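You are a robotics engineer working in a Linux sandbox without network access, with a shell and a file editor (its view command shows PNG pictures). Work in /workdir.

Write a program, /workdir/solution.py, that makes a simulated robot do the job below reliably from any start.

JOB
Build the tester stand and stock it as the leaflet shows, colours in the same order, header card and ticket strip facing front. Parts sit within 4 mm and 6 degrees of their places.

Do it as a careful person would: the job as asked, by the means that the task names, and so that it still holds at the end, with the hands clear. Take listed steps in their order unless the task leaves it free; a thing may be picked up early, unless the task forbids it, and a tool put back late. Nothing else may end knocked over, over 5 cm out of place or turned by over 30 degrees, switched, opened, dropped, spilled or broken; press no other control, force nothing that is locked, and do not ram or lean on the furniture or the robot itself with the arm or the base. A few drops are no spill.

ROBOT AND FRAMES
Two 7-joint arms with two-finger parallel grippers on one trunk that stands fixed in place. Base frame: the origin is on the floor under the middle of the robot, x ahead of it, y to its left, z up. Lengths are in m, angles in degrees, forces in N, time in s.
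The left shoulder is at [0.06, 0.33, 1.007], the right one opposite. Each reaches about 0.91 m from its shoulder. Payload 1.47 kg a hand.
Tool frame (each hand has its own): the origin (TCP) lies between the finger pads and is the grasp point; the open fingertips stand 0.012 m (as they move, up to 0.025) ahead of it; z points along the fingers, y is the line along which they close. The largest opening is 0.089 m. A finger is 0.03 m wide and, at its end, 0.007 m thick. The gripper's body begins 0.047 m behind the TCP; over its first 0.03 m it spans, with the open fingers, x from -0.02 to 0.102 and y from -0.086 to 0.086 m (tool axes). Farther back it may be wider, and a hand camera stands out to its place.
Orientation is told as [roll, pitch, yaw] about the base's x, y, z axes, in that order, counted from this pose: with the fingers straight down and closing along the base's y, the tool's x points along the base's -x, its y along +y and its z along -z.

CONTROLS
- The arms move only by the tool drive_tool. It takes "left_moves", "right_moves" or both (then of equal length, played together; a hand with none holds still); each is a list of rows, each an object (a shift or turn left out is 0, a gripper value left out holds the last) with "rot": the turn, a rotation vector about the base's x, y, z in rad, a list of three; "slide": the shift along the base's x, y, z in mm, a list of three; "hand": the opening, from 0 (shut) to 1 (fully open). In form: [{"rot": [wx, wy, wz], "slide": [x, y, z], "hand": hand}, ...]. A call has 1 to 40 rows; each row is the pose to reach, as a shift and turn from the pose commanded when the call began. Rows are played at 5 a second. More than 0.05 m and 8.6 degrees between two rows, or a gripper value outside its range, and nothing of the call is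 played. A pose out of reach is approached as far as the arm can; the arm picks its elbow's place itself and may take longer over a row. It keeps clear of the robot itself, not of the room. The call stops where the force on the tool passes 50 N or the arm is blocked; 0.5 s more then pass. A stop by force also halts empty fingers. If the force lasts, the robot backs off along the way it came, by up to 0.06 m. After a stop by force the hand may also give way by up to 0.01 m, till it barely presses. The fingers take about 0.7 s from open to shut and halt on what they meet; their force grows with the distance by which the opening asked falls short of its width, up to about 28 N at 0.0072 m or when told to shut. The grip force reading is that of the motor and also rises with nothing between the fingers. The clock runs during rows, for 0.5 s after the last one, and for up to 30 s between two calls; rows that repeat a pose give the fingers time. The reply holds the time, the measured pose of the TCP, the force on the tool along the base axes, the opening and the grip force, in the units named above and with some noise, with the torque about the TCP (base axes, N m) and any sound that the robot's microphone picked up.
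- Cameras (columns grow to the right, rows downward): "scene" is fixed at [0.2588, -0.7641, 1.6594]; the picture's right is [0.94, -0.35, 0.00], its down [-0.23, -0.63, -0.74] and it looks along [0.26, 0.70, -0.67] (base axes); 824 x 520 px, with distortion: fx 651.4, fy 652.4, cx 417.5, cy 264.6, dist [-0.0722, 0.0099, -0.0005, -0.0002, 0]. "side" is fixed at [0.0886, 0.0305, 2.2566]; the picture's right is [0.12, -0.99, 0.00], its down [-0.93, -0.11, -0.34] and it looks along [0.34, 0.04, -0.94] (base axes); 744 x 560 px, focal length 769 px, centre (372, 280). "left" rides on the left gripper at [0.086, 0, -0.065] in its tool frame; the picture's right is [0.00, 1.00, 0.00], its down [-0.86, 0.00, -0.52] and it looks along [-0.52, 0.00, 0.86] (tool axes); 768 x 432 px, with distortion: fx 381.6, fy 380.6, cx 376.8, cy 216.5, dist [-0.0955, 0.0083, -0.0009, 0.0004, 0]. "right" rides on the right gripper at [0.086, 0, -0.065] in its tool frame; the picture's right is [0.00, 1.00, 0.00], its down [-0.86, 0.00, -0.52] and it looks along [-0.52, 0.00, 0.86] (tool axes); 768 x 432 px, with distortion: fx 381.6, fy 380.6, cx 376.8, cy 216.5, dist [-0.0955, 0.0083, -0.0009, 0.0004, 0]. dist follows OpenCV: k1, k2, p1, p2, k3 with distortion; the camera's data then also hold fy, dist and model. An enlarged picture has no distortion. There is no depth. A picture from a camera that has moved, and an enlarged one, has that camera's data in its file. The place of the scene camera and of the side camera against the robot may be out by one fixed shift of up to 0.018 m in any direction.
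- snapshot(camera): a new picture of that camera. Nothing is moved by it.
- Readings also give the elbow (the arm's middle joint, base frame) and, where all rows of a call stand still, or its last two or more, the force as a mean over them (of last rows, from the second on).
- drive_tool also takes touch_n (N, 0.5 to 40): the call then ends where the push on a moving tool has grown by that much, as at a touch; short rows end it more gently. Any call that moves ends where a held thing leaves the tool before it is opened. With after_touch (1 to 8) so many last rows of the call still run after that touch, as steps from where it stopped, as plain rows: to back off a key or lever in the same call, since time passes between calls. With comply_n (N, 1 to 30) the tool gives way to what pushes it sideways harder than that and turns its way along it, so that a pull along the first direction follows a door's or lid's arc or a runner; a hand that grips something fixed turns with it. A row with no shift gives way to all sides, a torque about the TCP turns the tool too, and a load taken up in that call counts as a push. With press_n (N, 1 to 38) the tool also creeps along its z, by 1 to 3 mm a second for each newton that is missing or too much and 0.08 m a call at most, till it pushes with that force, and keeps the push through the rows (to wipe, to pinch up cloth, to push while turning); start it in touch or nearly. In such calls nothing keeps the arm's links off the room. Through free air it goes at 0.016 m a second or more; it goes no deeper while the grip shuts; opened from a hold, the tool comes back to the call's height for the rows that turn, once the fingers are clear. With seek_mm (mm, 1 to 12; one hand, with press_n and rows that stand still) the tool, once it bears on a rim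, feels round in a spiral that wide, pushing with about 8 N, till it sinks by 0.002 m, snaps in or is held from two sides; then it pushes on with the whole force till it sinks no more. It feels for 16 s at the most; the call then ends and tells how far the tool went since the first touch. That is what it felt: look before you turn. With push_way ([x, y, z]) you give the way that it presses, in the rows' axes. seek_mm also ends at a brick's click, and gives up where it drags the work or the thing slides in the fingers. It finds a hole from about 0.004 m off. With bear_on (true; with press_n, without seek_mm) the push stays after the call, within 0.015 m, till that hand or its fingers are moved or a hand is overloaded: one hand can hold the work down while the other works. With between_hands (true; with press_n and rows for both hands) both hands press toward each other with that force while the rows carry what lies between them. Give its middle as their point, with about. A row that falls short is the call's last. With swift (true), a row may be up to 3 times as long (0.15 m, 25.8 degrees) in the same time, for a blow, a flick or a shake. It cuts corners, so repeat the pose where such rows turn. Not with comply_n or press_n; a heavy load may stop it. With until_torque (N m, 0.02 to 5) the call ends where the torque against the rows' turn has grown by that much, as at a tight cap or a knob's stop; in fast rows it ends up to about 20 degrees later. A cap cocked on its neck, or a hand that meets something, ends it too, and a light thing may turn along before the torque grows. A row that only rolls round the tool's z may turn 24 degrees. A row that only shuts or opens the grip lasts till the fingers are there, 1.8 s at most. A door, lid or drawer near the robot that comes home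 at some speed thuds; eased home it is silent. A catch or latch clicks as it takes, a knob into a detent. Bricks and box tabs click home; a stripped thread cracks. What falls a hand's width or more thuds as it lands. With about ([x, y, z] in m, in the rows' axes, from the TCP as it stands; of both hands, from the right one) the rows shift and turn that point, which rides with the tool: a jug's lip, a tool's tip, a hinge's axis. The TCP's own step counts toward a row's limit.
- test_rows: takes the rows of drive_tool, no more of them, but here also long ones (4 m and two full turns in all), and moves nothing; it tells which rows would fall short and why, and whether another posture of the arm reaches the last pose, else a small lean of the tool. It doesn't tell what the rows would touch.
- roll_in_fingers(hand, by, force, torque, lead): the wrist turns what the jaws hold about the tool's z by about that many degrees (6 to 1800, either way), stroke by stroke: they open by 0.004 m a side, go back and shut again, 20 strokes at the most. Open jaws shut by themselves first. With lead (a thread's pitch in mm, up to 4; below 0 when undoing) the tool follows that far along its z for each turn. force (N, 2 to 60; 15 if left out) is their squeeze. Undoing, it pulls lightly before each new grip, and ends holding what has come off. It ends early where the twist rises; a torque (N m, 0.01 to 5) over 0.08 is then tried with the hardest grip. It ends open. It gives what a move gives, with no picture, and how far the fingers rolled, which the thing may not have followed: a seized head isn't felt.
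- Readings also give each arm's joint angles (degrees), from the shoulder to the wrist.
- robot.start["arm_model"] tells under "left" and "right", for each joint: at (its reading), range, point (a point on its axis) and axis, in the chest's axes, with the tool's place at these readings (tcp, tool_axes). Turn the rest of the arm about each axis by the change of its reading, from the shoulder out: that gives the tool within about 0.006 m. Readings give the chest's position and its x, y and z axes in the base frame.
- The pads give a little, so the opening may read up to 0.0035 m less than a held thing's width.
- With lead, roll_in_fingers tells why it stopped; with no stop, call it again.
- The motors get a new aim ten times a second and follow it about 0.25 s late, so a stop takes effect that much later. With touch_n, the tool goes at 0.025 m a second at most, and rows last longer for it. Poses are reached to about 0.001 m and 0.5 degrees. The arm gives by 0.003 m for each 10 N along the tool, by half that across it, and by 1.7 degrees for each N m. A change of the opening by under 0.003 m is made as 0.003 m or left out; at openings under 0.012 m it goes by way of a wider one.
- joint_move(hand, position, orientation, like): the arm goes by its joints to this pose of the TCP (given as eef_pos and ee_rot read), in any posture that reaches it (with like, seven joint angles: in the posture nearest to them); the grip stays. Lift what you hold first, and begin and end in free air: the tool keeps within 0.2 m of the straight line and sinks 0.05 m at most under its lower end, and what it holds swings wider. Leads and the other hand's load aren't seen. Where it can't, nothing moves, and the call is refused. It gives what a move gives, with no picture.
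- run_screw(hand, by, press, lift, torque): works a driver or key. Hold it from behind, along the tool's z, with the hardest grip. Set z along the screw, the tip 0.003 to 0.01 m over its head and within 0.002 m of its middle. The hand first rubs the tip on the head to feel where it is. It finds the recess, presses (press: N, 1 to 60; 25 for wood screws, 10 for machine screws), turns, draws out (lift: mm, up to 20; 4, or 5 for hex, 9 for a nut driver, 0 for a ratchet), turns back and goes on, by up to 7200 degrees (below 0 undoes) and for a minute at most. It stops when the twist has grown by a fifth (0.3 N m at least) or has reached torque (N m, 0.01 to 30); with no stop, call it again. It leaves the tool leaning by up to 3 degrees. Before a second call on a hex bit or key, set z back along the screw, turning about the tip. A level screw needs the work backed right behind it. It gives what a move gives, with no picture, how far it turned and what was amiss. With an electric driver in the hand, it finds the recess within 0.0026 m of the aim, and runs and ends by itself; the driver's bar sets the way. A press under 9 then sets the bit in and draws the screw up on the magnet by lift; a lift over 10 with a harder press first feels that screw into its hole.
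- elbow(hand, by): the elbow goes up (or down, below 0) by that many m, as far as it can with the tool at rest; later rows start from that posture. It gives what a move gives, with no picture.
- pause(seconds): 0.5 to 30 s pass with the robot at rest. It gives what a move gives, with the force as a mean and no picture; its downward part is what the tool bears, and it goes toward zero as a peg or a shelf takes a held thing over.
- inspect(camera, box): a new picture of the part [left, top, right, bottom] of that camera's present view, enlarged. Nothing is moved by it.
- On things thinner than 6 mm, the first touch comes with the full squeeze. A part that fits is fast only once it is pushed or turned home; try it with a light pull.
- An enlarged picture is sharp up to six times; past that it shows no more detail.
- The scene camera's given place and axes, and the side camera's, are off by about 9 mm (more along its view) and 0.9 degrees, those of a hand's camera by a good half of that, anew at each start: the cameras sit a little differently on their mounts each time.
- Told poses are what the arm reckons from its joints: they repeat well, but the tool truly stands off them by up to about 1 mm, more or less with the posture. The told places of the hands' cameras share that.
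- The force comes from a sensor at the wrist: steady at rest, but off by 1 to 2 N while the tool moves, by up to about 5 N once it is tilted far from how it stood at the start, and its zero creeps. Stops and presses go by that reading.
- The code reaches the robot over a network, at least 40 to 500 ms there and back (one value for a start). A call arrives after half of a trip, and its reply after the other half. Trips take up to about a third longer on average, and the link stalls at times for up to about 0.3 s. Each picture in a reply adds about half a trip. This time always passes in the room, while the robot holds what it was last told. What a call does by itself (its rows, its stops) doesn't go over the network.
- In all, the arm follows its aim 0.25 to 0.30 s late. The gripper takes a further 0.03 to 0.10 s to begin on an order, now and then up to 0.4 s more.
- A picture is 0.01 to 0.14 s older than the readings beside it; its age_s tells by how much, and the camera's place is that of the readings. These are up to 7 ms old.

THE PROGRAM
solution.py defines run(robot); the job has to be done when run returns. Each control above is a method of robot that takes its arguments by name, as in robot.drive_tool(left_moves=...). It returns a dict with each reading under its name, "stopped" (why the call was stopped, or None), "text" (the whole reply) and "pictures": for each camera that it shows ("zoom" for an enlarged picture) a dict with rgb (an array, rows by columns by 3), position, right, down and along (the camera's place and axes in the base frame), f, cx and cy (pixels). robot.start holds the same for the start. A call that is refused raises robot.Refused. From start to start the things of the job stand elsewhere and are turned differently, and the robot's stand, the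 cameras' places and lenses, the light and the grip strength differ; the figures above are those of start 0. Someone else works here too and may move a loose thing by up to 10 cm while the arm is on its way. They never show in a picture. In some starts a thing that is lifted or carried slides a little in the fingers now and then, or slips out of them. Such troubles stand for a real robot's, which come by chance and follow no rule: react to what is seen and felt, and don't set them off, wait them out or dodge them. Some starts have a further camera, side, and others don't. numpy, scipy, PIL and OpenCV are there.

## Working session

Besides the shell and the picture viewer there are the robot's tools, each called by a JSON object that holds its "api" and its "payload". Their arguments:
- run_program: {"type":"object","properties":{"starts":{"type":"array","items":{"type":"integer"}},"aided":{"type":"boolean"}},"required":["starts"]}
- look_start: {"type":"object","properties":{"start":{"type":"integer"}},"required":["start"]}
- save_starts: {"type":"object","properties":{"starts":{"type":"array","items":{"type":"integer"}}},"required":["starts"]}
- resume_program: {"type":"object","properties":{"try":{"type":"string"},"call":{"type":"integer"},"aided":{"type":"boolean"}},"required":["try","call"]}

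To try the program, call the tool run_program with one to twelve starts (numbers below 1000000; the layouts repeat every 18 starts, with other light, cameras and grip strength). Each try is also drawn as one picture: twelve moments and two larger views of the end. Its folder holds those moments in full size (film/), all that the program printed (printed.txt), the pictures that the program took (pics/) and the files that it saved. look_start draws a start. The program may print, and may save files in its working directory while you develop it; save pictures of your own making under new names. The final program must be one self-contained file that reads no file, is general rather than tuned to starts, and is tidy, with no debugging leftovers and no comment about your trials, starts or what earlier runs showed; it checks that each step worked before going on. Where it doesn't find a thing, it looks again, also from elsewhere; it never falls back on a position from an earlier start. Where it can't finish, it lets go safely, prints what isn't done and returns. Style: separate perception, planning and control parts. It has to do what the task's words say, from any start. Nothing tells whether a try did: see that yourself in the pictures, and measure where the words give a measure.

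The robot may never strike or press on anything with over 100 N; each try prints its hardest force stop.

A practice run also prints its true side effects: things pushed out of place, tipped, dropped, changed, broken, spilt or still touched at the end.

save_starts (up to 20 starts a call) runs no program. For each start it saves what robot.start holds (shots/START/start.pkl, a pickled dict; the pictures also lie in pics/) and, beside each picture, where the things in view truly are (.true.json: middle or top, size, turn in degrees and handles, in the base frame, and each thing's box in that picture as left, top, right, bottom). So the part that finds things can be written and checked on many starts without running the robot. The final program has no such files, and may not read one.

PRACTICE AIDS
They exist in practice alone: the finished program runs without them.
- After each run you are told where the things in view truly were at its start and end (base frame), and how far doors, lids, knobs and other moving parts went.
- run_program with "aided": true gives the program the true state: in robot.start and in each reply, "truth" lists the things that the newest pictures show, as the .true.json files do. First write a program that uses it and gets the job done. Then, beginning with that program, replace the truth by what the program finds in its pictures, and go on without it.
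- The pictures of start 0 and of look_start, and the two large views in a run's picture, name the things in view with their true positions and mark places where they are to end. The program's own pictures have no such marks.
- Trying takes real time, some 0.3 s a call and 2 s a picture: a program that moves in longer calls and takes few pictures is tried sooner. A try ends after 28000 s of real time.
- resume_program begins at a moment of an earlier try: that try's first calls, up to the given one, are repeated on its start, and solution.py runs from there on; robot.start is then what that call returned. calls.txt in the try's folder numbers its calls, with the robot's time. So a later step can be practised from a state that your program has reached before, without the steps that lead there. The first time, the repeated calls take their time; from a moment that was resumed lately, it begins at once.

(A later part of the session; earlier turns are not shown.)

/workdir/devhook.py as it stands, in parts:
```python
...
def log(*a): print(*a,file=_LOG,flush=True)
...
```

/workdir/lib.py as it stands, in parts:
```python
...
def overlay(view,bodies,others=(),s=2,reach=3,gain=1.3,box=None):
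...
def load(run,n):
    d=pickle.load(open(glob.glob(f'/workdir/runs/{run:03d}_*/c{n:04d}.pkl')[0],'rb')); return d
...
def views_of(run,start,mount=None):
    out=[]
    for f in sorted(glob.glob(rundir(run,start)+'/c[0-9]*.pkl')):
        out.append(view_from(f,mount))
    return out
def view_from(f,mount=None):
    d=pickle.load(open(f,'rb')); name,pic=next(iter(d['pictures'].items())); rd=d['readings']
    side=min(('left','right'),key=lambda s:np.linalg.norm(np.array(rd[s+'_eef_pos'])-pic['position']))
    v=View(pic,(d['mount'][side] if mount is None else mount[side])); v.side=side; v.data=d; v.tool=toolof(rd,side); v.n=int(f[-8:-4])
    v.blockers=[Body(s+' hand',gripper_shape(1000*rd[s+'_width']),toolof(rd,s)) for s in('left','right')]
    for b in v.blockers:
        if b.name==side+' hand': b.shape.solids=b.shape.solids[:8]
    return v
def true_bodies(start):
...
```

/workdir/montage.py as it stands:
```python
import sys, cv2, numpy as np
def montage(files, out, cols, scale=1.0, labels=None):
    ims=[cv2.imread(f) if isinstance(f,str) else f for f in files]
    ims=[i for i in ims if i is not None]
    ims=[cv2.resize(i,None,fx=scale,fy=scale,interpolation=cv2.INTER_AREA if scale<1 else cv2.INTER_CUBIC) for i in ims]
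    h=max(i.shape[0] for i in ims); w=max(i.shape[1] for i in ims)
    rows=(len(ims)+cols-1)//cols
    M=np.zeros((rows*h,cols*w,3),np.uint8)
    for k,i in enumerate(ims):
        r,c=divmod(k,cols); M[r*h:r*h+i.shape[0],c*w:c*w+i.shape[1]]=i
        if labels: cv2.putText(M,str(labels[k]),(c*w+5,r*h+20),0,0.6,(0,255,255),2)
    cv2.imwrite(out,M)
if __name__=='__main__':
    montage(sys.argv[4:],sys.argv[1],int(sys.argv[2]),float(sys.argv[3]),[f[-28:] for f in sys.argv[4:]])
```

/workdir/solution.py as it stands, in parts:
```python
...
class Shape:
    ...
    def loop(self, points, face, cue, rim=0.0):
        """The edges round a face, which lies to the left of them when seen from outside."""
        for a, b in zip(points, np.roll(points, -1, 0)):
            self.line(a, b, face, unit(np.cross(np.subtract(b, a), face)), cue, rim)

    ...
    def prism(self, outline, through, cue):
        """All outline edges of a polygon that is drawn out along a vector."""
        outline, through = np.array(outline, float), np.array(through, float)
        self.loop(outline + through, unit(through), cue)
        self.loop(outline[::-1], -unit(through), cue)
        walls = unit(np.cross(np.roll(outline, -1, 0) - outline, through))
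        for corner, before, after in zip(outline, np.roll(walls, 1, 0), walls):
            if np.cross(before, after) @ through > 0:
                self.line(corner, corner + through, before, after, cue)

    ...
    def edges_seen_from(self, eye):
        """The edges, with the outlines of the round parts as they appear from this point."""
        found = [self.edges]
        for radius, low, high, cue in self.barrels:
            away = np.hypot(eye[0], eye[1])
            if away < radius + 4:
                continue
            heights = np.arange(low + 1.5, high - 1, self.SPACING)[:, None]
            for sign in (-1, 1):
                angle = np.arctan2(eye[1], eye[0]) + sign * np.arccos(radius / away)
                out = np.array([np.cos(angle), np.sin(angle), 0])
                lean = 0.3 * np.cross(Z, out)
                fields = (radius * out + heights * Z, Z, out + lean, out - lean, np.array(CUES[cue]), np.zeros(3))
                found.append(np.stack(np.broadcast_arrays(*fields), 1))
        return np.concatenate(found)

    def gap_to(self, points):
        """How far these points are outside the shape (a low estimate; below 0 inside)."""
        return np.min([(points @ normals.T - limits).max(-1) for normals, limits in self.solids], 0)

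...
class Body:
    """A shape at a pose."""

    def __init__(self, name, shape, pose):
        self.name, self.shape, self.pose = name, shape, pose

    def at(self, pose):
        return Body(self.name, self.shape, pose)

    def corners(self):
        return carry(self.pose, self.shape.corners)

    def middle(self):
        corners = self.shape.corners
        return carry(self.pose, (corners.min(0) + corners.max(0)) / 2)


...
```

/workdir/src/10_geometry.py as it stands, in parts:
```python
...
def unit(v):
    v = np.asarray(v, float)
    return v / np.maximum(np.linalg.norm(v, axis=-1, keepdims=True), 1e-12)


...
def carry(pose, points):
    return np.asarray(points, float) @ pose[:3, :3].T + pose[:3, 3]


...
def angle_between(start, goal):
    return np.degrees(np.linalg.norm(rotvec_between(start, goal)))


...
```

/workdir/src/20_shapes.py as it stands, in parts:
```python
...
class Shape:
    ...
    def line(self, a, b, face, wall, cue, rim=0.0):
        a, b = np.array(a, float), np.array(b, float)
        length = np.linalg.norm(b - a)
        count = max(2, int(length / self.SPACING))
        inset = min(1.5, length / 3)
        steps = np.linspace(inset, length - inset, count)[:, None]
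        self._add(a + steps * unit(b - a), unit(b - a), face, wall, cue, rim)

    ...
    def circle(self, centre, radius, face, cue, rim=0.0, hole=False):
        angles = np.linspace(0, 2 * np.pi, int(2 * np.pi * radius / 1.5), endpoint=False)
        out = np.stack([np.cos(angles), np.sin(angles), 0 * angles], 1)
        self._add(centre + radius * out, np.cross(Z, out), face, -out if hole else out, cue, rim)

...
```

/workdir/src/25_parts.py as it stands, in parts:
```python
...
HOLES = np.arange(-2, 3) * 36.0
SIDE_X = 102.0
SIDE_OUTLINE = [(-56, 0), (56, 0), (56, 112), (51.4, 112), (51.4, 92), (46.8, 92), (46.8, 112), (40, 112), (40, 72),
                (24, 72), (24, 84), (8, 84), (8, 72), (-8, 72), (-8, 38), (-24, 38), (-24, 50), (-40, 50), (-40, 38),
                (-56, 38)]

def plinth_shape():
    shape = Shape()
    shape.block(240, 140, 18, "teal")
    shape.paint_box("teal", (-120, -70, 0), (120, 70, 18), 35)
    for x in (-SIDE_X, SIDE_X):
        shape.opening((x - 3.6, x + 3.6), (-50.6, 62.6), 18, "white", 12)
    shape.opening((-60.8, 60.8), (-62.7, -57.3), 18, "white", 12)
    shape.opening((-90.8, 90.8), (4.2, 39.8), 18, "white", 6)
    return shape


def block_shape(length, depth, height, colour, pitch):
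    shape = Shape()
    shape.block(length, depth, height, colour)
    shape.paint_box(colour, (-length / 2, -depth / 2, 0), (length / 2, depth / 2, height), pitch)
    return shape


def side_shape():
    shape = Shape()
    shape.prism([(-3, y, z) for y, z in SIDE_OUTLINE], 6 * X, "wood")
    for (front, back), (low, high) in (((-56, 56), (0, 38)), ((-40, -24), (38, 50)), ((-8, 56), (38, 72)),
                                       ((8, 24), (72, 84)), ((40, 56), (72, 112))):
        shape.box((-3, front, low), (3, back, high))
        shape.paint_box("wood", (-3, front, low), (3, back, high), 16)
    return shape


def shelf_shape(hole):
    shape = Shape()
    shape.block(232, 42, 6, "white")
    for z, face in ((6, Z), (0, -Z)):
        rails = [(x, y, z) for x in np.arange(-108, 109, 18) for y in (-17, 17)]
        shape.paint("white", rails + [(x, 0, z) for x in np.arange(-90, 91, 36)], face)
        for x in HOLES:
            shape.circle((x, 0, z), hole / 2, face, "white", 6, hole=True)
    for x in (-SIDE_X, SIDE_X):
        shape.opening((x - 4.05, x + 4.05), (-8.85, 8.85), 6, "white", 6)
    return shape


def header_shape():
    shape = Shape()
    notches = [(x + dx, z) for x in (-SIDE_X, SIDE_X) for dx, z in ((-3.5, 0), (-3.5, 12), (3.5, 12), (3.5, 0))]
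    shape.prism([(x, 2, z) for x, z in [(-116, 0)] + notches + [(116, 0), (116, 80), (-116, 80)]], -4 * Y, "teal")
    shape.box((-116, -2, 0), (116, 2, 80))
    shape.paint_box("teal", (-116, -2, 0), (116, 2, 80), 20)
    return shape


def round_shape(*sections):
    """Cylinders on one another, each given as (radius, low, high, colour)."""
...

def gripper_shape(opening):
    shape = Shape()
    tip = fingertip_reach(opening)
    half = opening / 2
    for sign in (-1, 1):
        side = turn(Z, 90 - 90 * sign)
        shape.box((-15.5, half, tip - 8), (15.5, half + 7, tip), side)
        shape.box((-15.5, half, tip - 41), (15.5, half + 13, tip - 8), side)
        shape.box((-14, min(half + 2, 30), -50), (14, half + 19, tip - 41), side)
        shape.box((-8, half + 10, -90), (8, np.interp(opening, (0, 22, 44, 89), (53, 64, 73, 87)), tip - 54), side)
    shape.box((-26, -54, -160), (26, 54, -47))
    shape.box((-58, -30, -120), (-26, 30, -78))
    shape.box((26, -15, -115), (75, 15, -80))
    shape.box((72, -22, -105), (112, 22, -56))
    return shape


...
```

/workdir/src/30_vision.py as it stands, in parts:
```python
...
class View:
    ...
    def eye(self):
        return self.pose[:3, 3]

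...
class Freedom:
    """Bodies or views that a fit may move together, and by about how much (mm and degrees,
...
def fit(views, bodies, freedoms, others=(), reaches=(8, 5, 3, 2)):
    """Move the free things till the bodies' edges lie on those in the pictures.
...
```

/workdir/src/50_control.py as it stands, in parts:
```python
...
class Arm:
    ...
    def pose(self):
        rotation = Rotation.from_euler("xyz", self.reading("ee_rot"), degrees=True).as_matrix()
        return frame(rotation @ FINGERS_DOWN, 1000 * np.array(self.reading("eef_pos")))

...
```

```bash
cd /workdir && cat > t6.py <<'E'
import pickle,numpy as np,cv2
S=pickle.load(open('cols.pkl','rb'))
W=np.array([1.31,1.365,1.53])
ims=[]
for k in sorted(S):
    c=S[k]/W; c=np.log(c+0.02)
    a=c[:,0]-c[:,1]; b=c[:,2]-c[:,1]; l=np.exp(c.mean(1))
    print('%-22s'%k,len(c),'R/G',np.percentile(a,[5,25,50,75,95]).round(2),'B/G',np.percentile(b,[5,25,50,75,95]).round(2),'L',np.percentile(l,[5,25,50,75,95]).round(2))
    im=np.zeros((300,300,3),np.uint8)+255
    for t in np.arange(-1.5,1.6,.5):
        p=int(150+t*90); cv2.line(im,(p,0),(p,300),(200,200,200)); cv2.line(im,(0,p),(300,p),(200,200,200))
    idx=np.random.permutation(len(a))[:3000]
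    for i in idx: cv2.circle(im,(int(150+a[i]*90),int(150-b[i]*90)),1,tuple(int(x) for x in np.clip(np.exp(c[i][::-1])*255,0,255)),-1)
    cv2.putText(im,k,(3,14),0,.5,(0,0,0)); ims.append(im)
from montage import montage
montage(ims,'view/m1.png',5)
E
python3 t6.py
```

```text
bg                     230400 R/G [-0.35 -0.    0.03  0.05  0.09] B/G [-0.32 -0.12 -0.1  -0.02  0.05] L [0.15 0.35 0.63 0.75 0.93]
blue balm:blue         688 R/G [-0.57 -0.52 -0.44 -0.32 -0.17] B/G [0.3  0.42 0.49 0.54 0.57] L [0.23 0.3  0.38 0.46 0.57]
blue balm:white        74 R/G [0.   0.01 0.02 0.03 0.05] B/G [-0.1  -0.07 -0.06 -0.04 -0.01] L [0.29 0.36 0.41 0.5  0.74]
blue bottle:blue       356 R/G [-0.66 -0.55 -0.42 -0.2  -0.02] B/G [0.05 0.27 0.46 0.53 0.59] L [0.14 0.19 0.23 0.29 0.43]
blue bottle:white      466 R/G [-0.    0.    0.01  0.02  0.03] B/G [-0.09 -0.03 -0.02 -0.01 -0.  ] L [0.53 0.82 0.97 1.01 1.08]
green balm:green       972 R/G [-0.68 -0.63 -0.59 -0.51 -0.34] B/G [-0.8  -0.71 -0.67 -0.6  -0.42] L [0.12 0.24 0.35 0.41 0.49]
green balm:white       123 R/G [-0.04 -0.03 -0.02 -0.    0.04] B/G [-0.09  0.03  0.04  0.05  0.07] L [0.23 0.26 0.28 0.31 0.43]
green bottle:green     205 R/G [-0.71 -0.64 -0.51 -0.15 -0.01] B/G [-0.82 -0.75 -0.66 -0.21  0.05] L [0.14 0.2  0.24 0.29 0.47]
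green bottle:white     245 R/G [-0.    0.01  0.01  0.02  0.03] B/G [-0.08 -0.02 -0.02 -0.01 -0.  ] L [0.61 0.88 0.96 1.01 1.09]
header:teal            789 R/G [-0.65 -0.59 -0.48 -0.15 -0.03] B/G [-0.26 -0.07 -0.04 -0.01  0.01] L [0.13 0.17 0.21 0.27 0.49]
high shelf:white       1756 R/G [-0.01  0.    0.01  0.01  0.01] B/G [-0.02 -0.01  0.    0.01  0.01] L [0.85 0.93 0.98 1.02 1.1 ]
low shelf:white        1667 R/G [-0.01 -0.    0.    0.01  0.01] B/G [-0.01 -0.    0.    0.01  0.01] L [0.89 0.96 1.01 1.05 1.13]
plinth:teal            2664 R/G [-0.65 -0.4  -0.33 -0.23 -0.1 ] B/G [-0.09  0.01  0.03  0.04  0.05] L [0.07 0.22 0.3  0.35 0.49]
red balm:red           837 R/G [0.5  0.82 0.98 1.05 1.11] B/G [-0.21 -0.14 -0.1  -0.08 -0.01] L [0.15 0.25 0.33 0.39 0.5 ]
red balm:white         76 R/G [-0.03 -0.01  0.01  0.03  0.06] B/G [-0.1  -0.07 -0.04  0.04  0.07] L [0.25 0.29 0.36 0.46 0.56]
red bottle:red         248 R/G [0.01 0.43 0.9  1.1  1.25] B/G [-0.23 -0.17 -0.11  0.01  0.37] L [0.12 0.17 0.21 0.27 0.4 ]
red bottle:white       256 R/G [-0.    0.01  0.01  0.02  0.04] B/G [-0.08 -0.03 -0.02 -0.01 -0.  ] L [0.57 0.85 0.96 1.01 1.08]
riser:wood             745 R/G [0.17 0.2  0.21 0.24 0.26] B/G [-0.48 -0.43 -0.39 -0.35 -0.29] L [0.21 0.5  0.59 0.66 0.72]
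side:wood              1482 R/G [0.12 0.23 0.24 0.26 0.28] B/G [-0.53 -0.48 -0.45 -0.41 -0.17] L [0.24 0.29 0.35 0.41 0.47]
yellow balm:white      35 R/G [-0.02  0.01  0.02  0.04  0.06] B/G [-0.14 -0.09 -0.05 -0.04  0.04] L [0.29 0.34 0.44 0.49 0.6 ]
yellow balm:yellow     350 R/G [0.12 0.16 0.17 0.18 0.2 ] B/G [-1.57 -1.42 -1.19 -0.92 -0.48] L [0.27 0.37 0.5  0.58 0.74]
yellow bottle:white    585 R/G [-0.    0.    0.01  0.01  0.03] B/G [-0.09 -0.03 -0.02 -0.01 -0.  ] L [0.61 0.9  1.   1.04 1.09]
yellow bottle:yellow   526 R/G [-0.01  0.09  0.18  0.2   0.21] B/G [-1.74 -1.52 -1.28 -0.36  0.02] L [0.19 0.26 0.3  0.35 0.51]
```

View /workdir/view/m1.png

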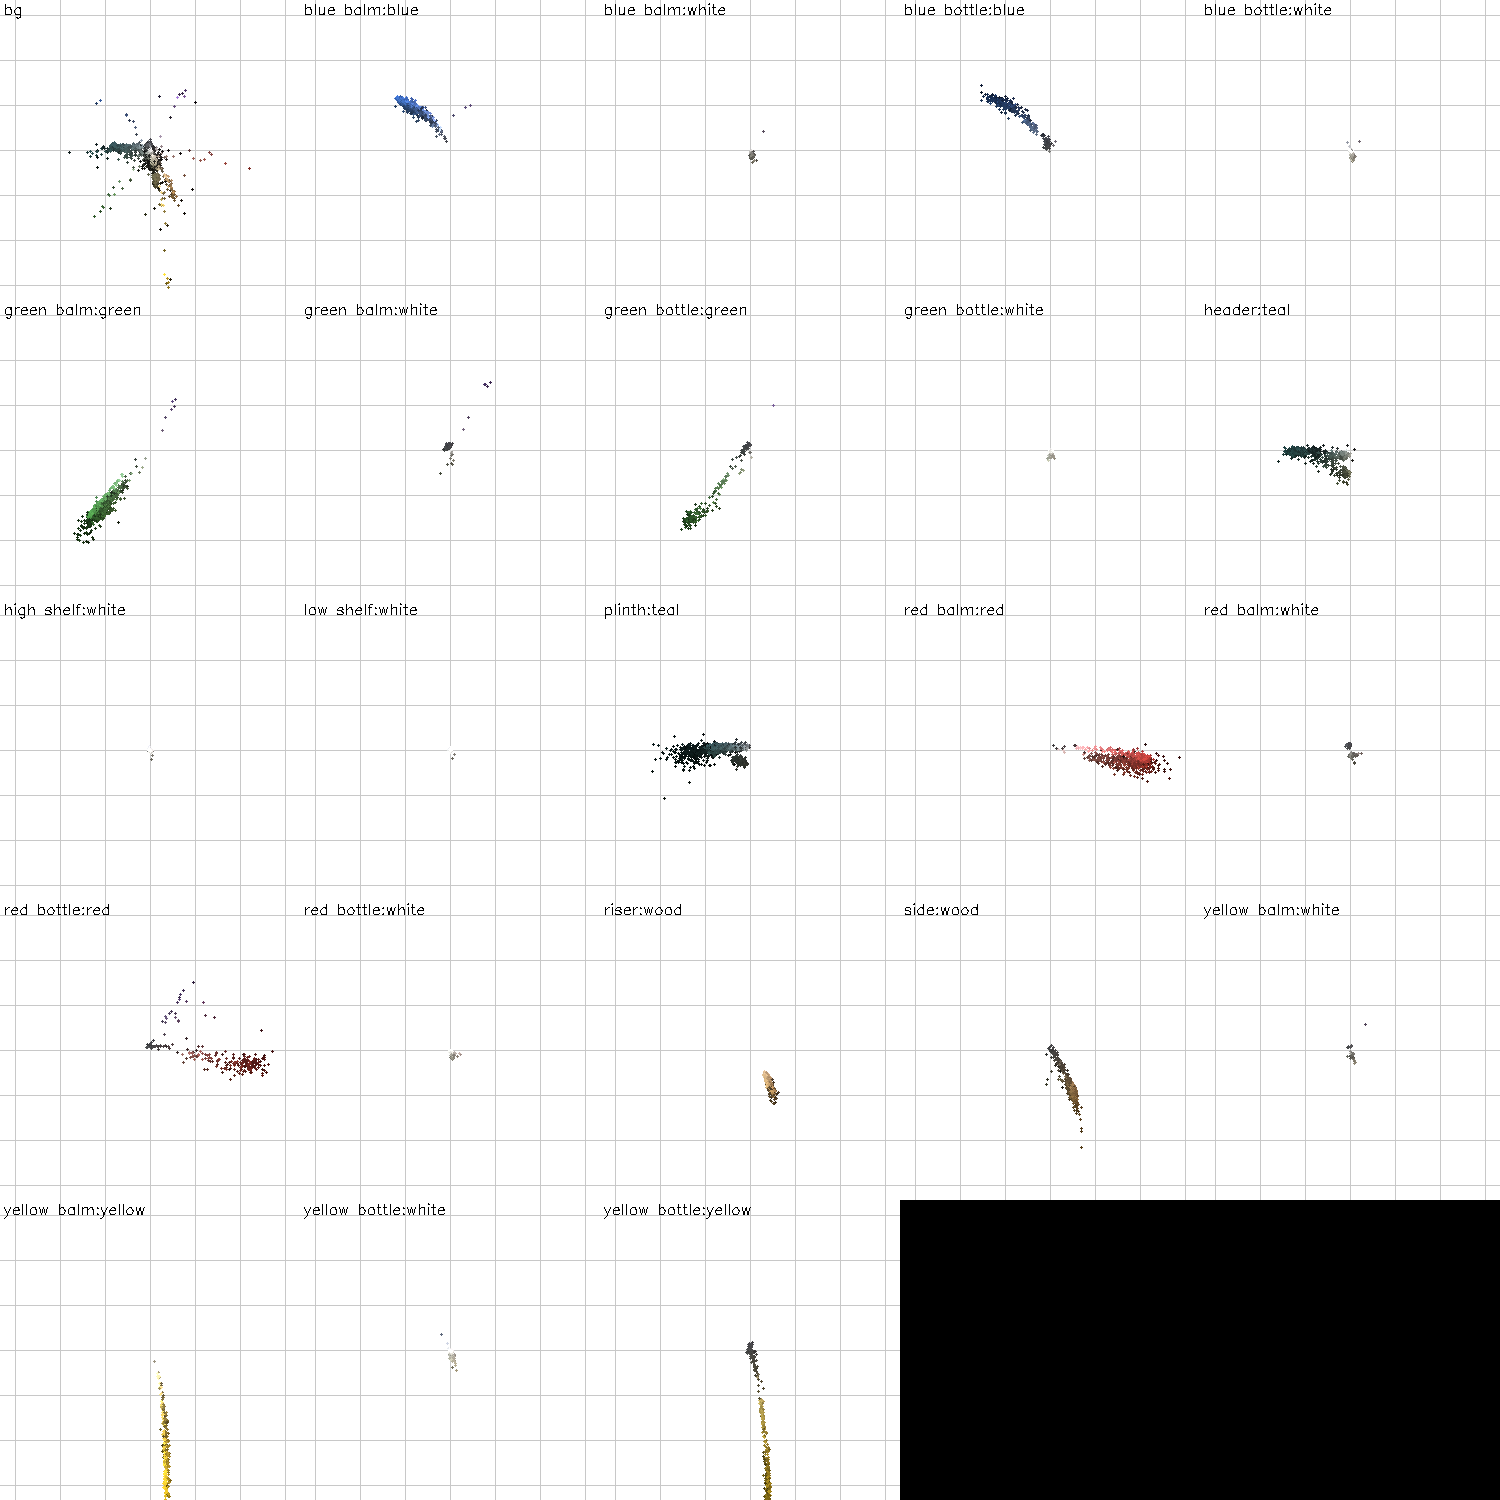

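```bash
cd /workdir && cat > src/20_shapes.py <<'E'
# ======================================================================================
# Shapes: what the parts and the gripper look like
# ======================================================================================

# A cue is a mix of log R, G, B that is higher on a part than beside it.
CUES = {
    "white": (0.33, 0.34, 0.33), "teal": (-1.0, 0.4, 0.45), "wood": (1.0, -0.3, -0.7), "gold": (0.5, 0.4, -0.9),
    "red": (1.0, -0.6, -0.4), "yellow": (0.5, 0.4, -0.9), "green": (-0.5, 1.0, -0.5), "blue": (-0.9, 0.0, 0.9),
    "purple": (0.3, -1.0, 0.7),
}


def rows_of(*fields):
    return np.stack(np.broadcast_arrays(*fields), 1).astype(float)


class Shape:
    """Convex solids (for hiding and clearance), the edges by which a camera measures them, and for
    finding them: skin (points and their areas as normals, by colour) and halo (points just outside)."""

    SPACING = 2.0

    def __init__(self, colour=None):
        self.colour = colour
        self.solids, self.barrels, self.skin = [], [], {}
        self.corners = np.zeros((0, 3))
        self.edges = np.zeros((0, 6, 3))
        self.halo = np.zeros((0, 3, 3))

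    def box(self, low, high, pose=np.eye(4)):
        normals = np.vstack([np.eye(3), -np.eye(3)]) @ pose[:3, :3].T
        self.solids.append((normals, np.r_[high, np.negative(low)] + normals @ pose[:3, 3]))
        corners = list(itertools.product(*zip(low, high)))
        self.corners = np.vstack([self.corners, carry(pose, corners)])

    def cylinder(self, radius, low, high, colour):
        around = ring(12)
        self.solids.append((np.vstack([around, Z, -Z]), np.r_[[radius] * 12, high, -low]))
        self.corners = np.vstack([self.corners, around * radius + low * Z, around * radius + high * Z])
        self.barrels.append((radius, low, high, colour))
        around, lean = ring(8), 0.42 * np.cross(Z, ring(8))
        heights = spots(low, high, 16)
        for z in heights:
            self.paint(colour, radius * around + z * Z, around * 0.79 * radius * (high - low) / len(heights))
            self.halo = np.concatenate([self.halo, rows_of((radius + 4) * around + z * Z, around + lean, around - lean)])

    def paint(self, colour, points, area):
        patch = rows_of(np.reshape(points, (-1, 3)), area)
        self.skin[colour] = np.concatenate([self.skin.get(colour, np.zeros((0, 2, 3))), patch])

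    def painted_box(self, low, high, pitch):
        self.box(low, high)
        lines = [spots(a, b, pitch) for a, b in zip(low, high)]
        for axis, (level, sign) in itertools.product(range(3), ((low, -1), (high, 1))):
            points = list(itertools.product(*lines[:axis], [level[axis]], *lines[axis + 1:]))
            area = np.delete(np.subtract(high, low), axis).prod() / len(points)
            self.paint(self.colour, points, sign * area * np.eye(3)[axis])

    def _add(self, points, tangent, face, wall, cue, rim):
        """An edge lies between a face and a wall. A rim (the wall's height) counts whenever its
        face is seen; other edges count only where they are part of the outline."""
        edges = rows_of(points, tangent, face, wall, CUES[cue], np.full(3, rim))
        self.edges = np.concatenate([self.edges, edges])
        if cue == self.colour:
            point, _, face, wall = edges[len(edges) % 12 // 2::12, :4].transpose(1, 0, 2)
            halo = rows_of(point + 2 * wall, face, -face) if rim else rows_of(point + 3.5 * (face + wall), face, wall)
            self.halo = np.concatenate([self.halo, halo])

    def line(self, a, b, face, wall, cue, rim=0.0):
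        a, b = np.array(a, float), np.array(b, float)
        length = np.linalg.norm(b - a)
        inset = min(1.5, length / 3)
        steps = np.linspace(inset, length - inset, max(2, int(length / self.SPACING)))[:, None]
        self._add(a + steps * unit(b - a), unit(b - a), face, wall, cue, rim)

    def loop(self, points, face, cue, rim=0.0):
        """The edges round a face, which lies to the left of them when seen from outside."""
        for a, b in zip(points, np.roll(points, -1, 0)):
            self.line(a, b, face, unit(np.cross(np.subtract(b, a), face)), cue, rim)

    def opening(self, xs, ys, z, depth):
        self.loop([(xs[0], ys[0], z), (xs[0], ys[1], z), (xs[1], ys[1], z), (xs[1], ys[0], z)], Z, "white", depth)

    def circle(self, centre, radius, face, cue, depth=0.0):
        """The end of a cylinder or, with a depth, the rim of a hole."""
        out = ring(int(2 * np.pi * radius / 1.5))
        self._add(centre + radius * out, np.cross(Z, out), face, -out if depth else out, cue, depth)

    def prism(self, outline, through):
        """All outline edges of a polygon that is drawn out along a vector."""
        outline, through = np.array(outline, float), np.array(through, float)
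        self.loop(outline + through, unit(through), self.colour)
        self.loop(outline[::-1], -unit(through), self.colour)
        walls = unit(np.cross(np.roll(outline, -1, 0) - outline, through))
        for corner, before, after in zip(outline, np.roll(walls, 1, 0), walls):
            if np.cross(before, after) @ through > 0:
                self.line(corner, corner + through, before, after, self.colour)

    def edges_seen_from(self, eye):
        """The edges, with the outlines of the round parts as they appear from this point."""
        found = [self.edges]
        away = np.hypot(eye[0], eye[1])
        for (radius, low, high, cue), sign in itertools.product(self.barrels, (-1, 1)):
            if away > radius + 4:
                heights = np.arange(low + 1.5, high - 1, self.SPACING)[:, None]
                angle = np.arctan2(eye[1], eye[0]) + sign * np.arccos(radius / away)
                out = np.array([np.cos(angle), np.sin(angle), 0])
                lean = 0.3 * np.cross(Z, out)
                found.append(rows_of(radius * out + heights * Z, Z, out + lean, out - lean, CUES[cue], np.zeros(3)))
        return np.concatenate(found)

    def gap_to(self, points):
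        """How far these points are outside the shape (a low estimate; below 0 inside)."""
        return np.min([(points @ normals.T - limits).max(-1) for normals, limits in self.solids], 0)

    def hides(self, eye, points, margin):
        hidden = np.zeros(len(points), bool)
        for normals, limits in self.solids:
            room = limits + margin - normals @ eye
            if room.min() > 0:
                continue
            rate = (points - eye) @ normals.T
            at = room / np.where(np.abs(rate) < 1e-9, 1e-9, rate)
            enter = np.where(rate < 0, at, 0).max(1)
            leave = np.where(rate >= 0, at, 1).min(1)
            hidden |= enter < np.minimum(leave, 1)
        return hidden


class Body:
    """A shape at a pose."""

    def __init__(self, name, shape, pose):
        self.name, self.shape, self.pose = name, shape, pose

    def at(self, pose):
        return Body(self.name, self.shape, pose)

    def corners(self):
        return carry(self.pose, self.shape.corners)

    def middle(self):
        corners = self.shape.corners
        return carry(self.pose, (corners.min(0) + corners.max(0)) / 2)


E
python3 - <<'E'
s=open('/workdir/src/10_geometry.py').read()
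s=s.rstrip('\n')+'''


def ring(count):
    angles = np.linspace(0, 2 * np.pi, count, endpoint=False)
    return np.stack([np.cos(angles), np.sin(angles), 0 * angles], 1)


def spots(low, high, pitch):
    """The middles of equal stretches, about a pitch long, from low to high."""
    return np.linspace(low, high, 2 * max(1, round((high - low) / pitch)) + 1)[1::2]


'''
open('/workdir/src/10_geometry.py','w').write(s)
s=open('/workdir/src/25_parts.py').read()
i=s.index('def plinth_shape'); j=s.index('def gripper_shape')
s=s[:i]+'''def block_shape(length, depth, height, colour, pitch):
    shape, x, y = Shape(colour), length / 2, depth / 2
    shape.painted_box((-x, -y, 0), (x, y, height), pitch)
    shape.prism([(-x, -y, 0), (x, -y, 0), (x, y, 0), (-x, y, 0)], height * Z)
    return shape


def plinth_shape():
    shape = block_shape(240, 140, 18, "teal", 40)
    for x in (-SIDE_X, SIDE_X):
        shape.opening((x - 3.6, x + 3.6), (-50.6, 62.6), 18, 12)
    shape.opening((-60.8, 60.8), (-62.7, -57.3), 18, 12)
    shape.opening((-90.8, 90.8), (4.2, 39.8), 18, 6)
    return shape


def side_shape():
    shape = Shape("wood")
    shape.prism([(-3, y, z) for y, z in SIDE_OUTLINE], 6 * X)
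    for (front, back), (low, high) in (((-56, -8), (0, 38)), ((-40, -24), (38, 50)), ((-8, 56), (0, 72)),
                                       ((8, 24), (72, 84)), ((40, 56), (72, 112))):
        shape.painted_box((-3, front, low), (3, back, high), 20)
    return shape


def shelf_shape(hole):
    shape = Shape("white")
    shape.box((-116, -21, 0), (116, 21, 6))
    shape.prism([(-116, -21, 0), (116, -21, 0), (116, 21, 0), (-116, 21, 0)], 6 * Z)
    for z, face in ((6, Z), (0, -Z)):
        rails = [(x, y, z) for x in spots(-116, 116, 22) for y in (-17, 17)]
        shape.paint("white", rails + [(x, 0, z) for x in spots(-108, 108, 36)], 250 * face)
        for x in HOLES:
            shape.circle((x, 0, z), hole / 2, face, "white", 6)
    for x in (-SIDE_X, SIDE_X):
        shape.opening((x - 4.05, x + 4.05), (-8.85, 8.85), 6, 6)
    return shape


def header_shape():
    shape = Shape("teal")
    notches = [(x + dx, z) for x in (-SIDE_X, SIDE_X) for dx, z in ((-3.5, 0), (-3.5, 12), (3.5, 12), (3.5, 0))]
    shape.prism([(x, 2, z) for x, z in [(-116, 0)] + notches + [(116, 0), (116, 80), (-116, 80)]], -4 * Y)
    shape.painted_box((-116, -2, 0), (116, 2, 80), 26)
    return shape


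def round_shape(colour, lower, upper):
    """Two cylinders on one another, each given as (radius, low, high, colour)."""
    shape = Shape(colour)
    for (radius, low, high, paint), face in ((lower, -Z), (upper, Z)):
        shape.cylinder(radius, low, high, paint)
        end = (high if face[2] > 0 else low) * Z
        shape.circle(end, radius, face, paint)
        shape.paint(paint, end + 0.6 * radius * ring(6), 0.52 * radius ** 2 * face)
    return shape


def bottle_shape(colour):
    return round_shape(colour, (13, 0, 64, colour), (10, 66, 86, "white"))


def balm_shape(colour):
    return round_shape(colour, (10, 0, 8, "white"), (10, 8, 68, colour))


'''+s[j:]
open('/workdir/src/25_parts.py','w').write(s)
s=open('/workdir/lib.py').read()
s=s.replace("""    for b in v.blockers:
        if b.name==side+' hand': b.shape.solids=b.shape.solids[:8]
""","")
open('/workdir/lib.py','w').write(s)
E
cat > t7.py <<'E'
from lib import *
st=int(sys.argv[1])
V=views_of(13,st); B=true_bodies(st); pl=[b for b in B if b.name=='plinth'][0]
fr=[Freedom([v for v in V if v.side==s],6,1) for s in('left','right')]
print(fit(V,[pl],fr+[Freedom([pl],2,(0,0,1))],reaches=(24,16,10,6,4,2)),pl.pose[:3,3],[f.moved*f.spread for f in fr])
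for b in B:
    if b is pl: continue
    p=b.pose.copy()
    r=fit(V,[b],[Freedom([b],2,(1,1,1))],B,reaches=(5,3,2)); print(r,b.pose[:3,3]-p[:3,3],'%.1f'%angle_between(p,b.pose))
montage([overlay(V[i],B,s=2,box=(100,0,600,330)) for i in (int(a) for a in sys.argv[2:])],'view/m1.png',2)
E
python3 t7.py 35 0 2 3 8
```

```text
{'plinth': (0.8524987869966036, 8244)} [618.75 -24.73 739.84] [array([-3.17, -1.29, -1.77, -0.  ,  0.01,  0.01]), array([1.74, 2.26, 4.14, 0.01, 0.  , 0.  ])]
{'side1': (0.6746688741721855, 1208)} [ 0.32 -0.43  0.99] 0.2
{'side2': (0.7292506043513296, 1241)} [ 0.42 -0.58  1.  ] 0.2
{'riser': (0.6624305003971406, 1259)} [ 0.92 -0.22 -1.24] 1.3
{'low shelf': (0.8978457261987491, 2878)} [ 0.65 -0.89  0.31] 0.7
{'high shelf': (0.8622327790973872, 3368)} [ 0.8  -0.79  0.34] 0.3
{'header': (0.929757343550447, 783)} [ 0.7  -0.55 -0.15] 1.4
{'strip': (0.7087248322147651, 745)} [ 1.63 -1.09 -0.03] 1.5
{'red bottle': (0.5264227642276422, 492)} [ 1.26 -0.64 -0.16] 0.3
{'red balm': (0.6385964912280702, 570)} [ 0.82 -0.74  0.29] 0.3
{'yellow bottle': (0.6002444987775061, 818)} [ 0.79 -0.71  0.31] 0.6
{'yellow balm': (0.6571428571428571, 210)} [ 1.21 -0.6  -0.41] 0.2
{'green bottle': (0.7421602787456446, 287)} [ 2.14 -2.34  0.12] 1.3
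{'green balm': (0.6353741496598639, 735)} [0.03 0.13 0.47] 0.6
{'blue bottle': (0.6031746031746031, 630)} [ 0.69 -0.97  0.29] 0.2
{'blue balm': (0.580952380952381, 735)} [ 0.14 -0.93 -0.11] 0.5
```

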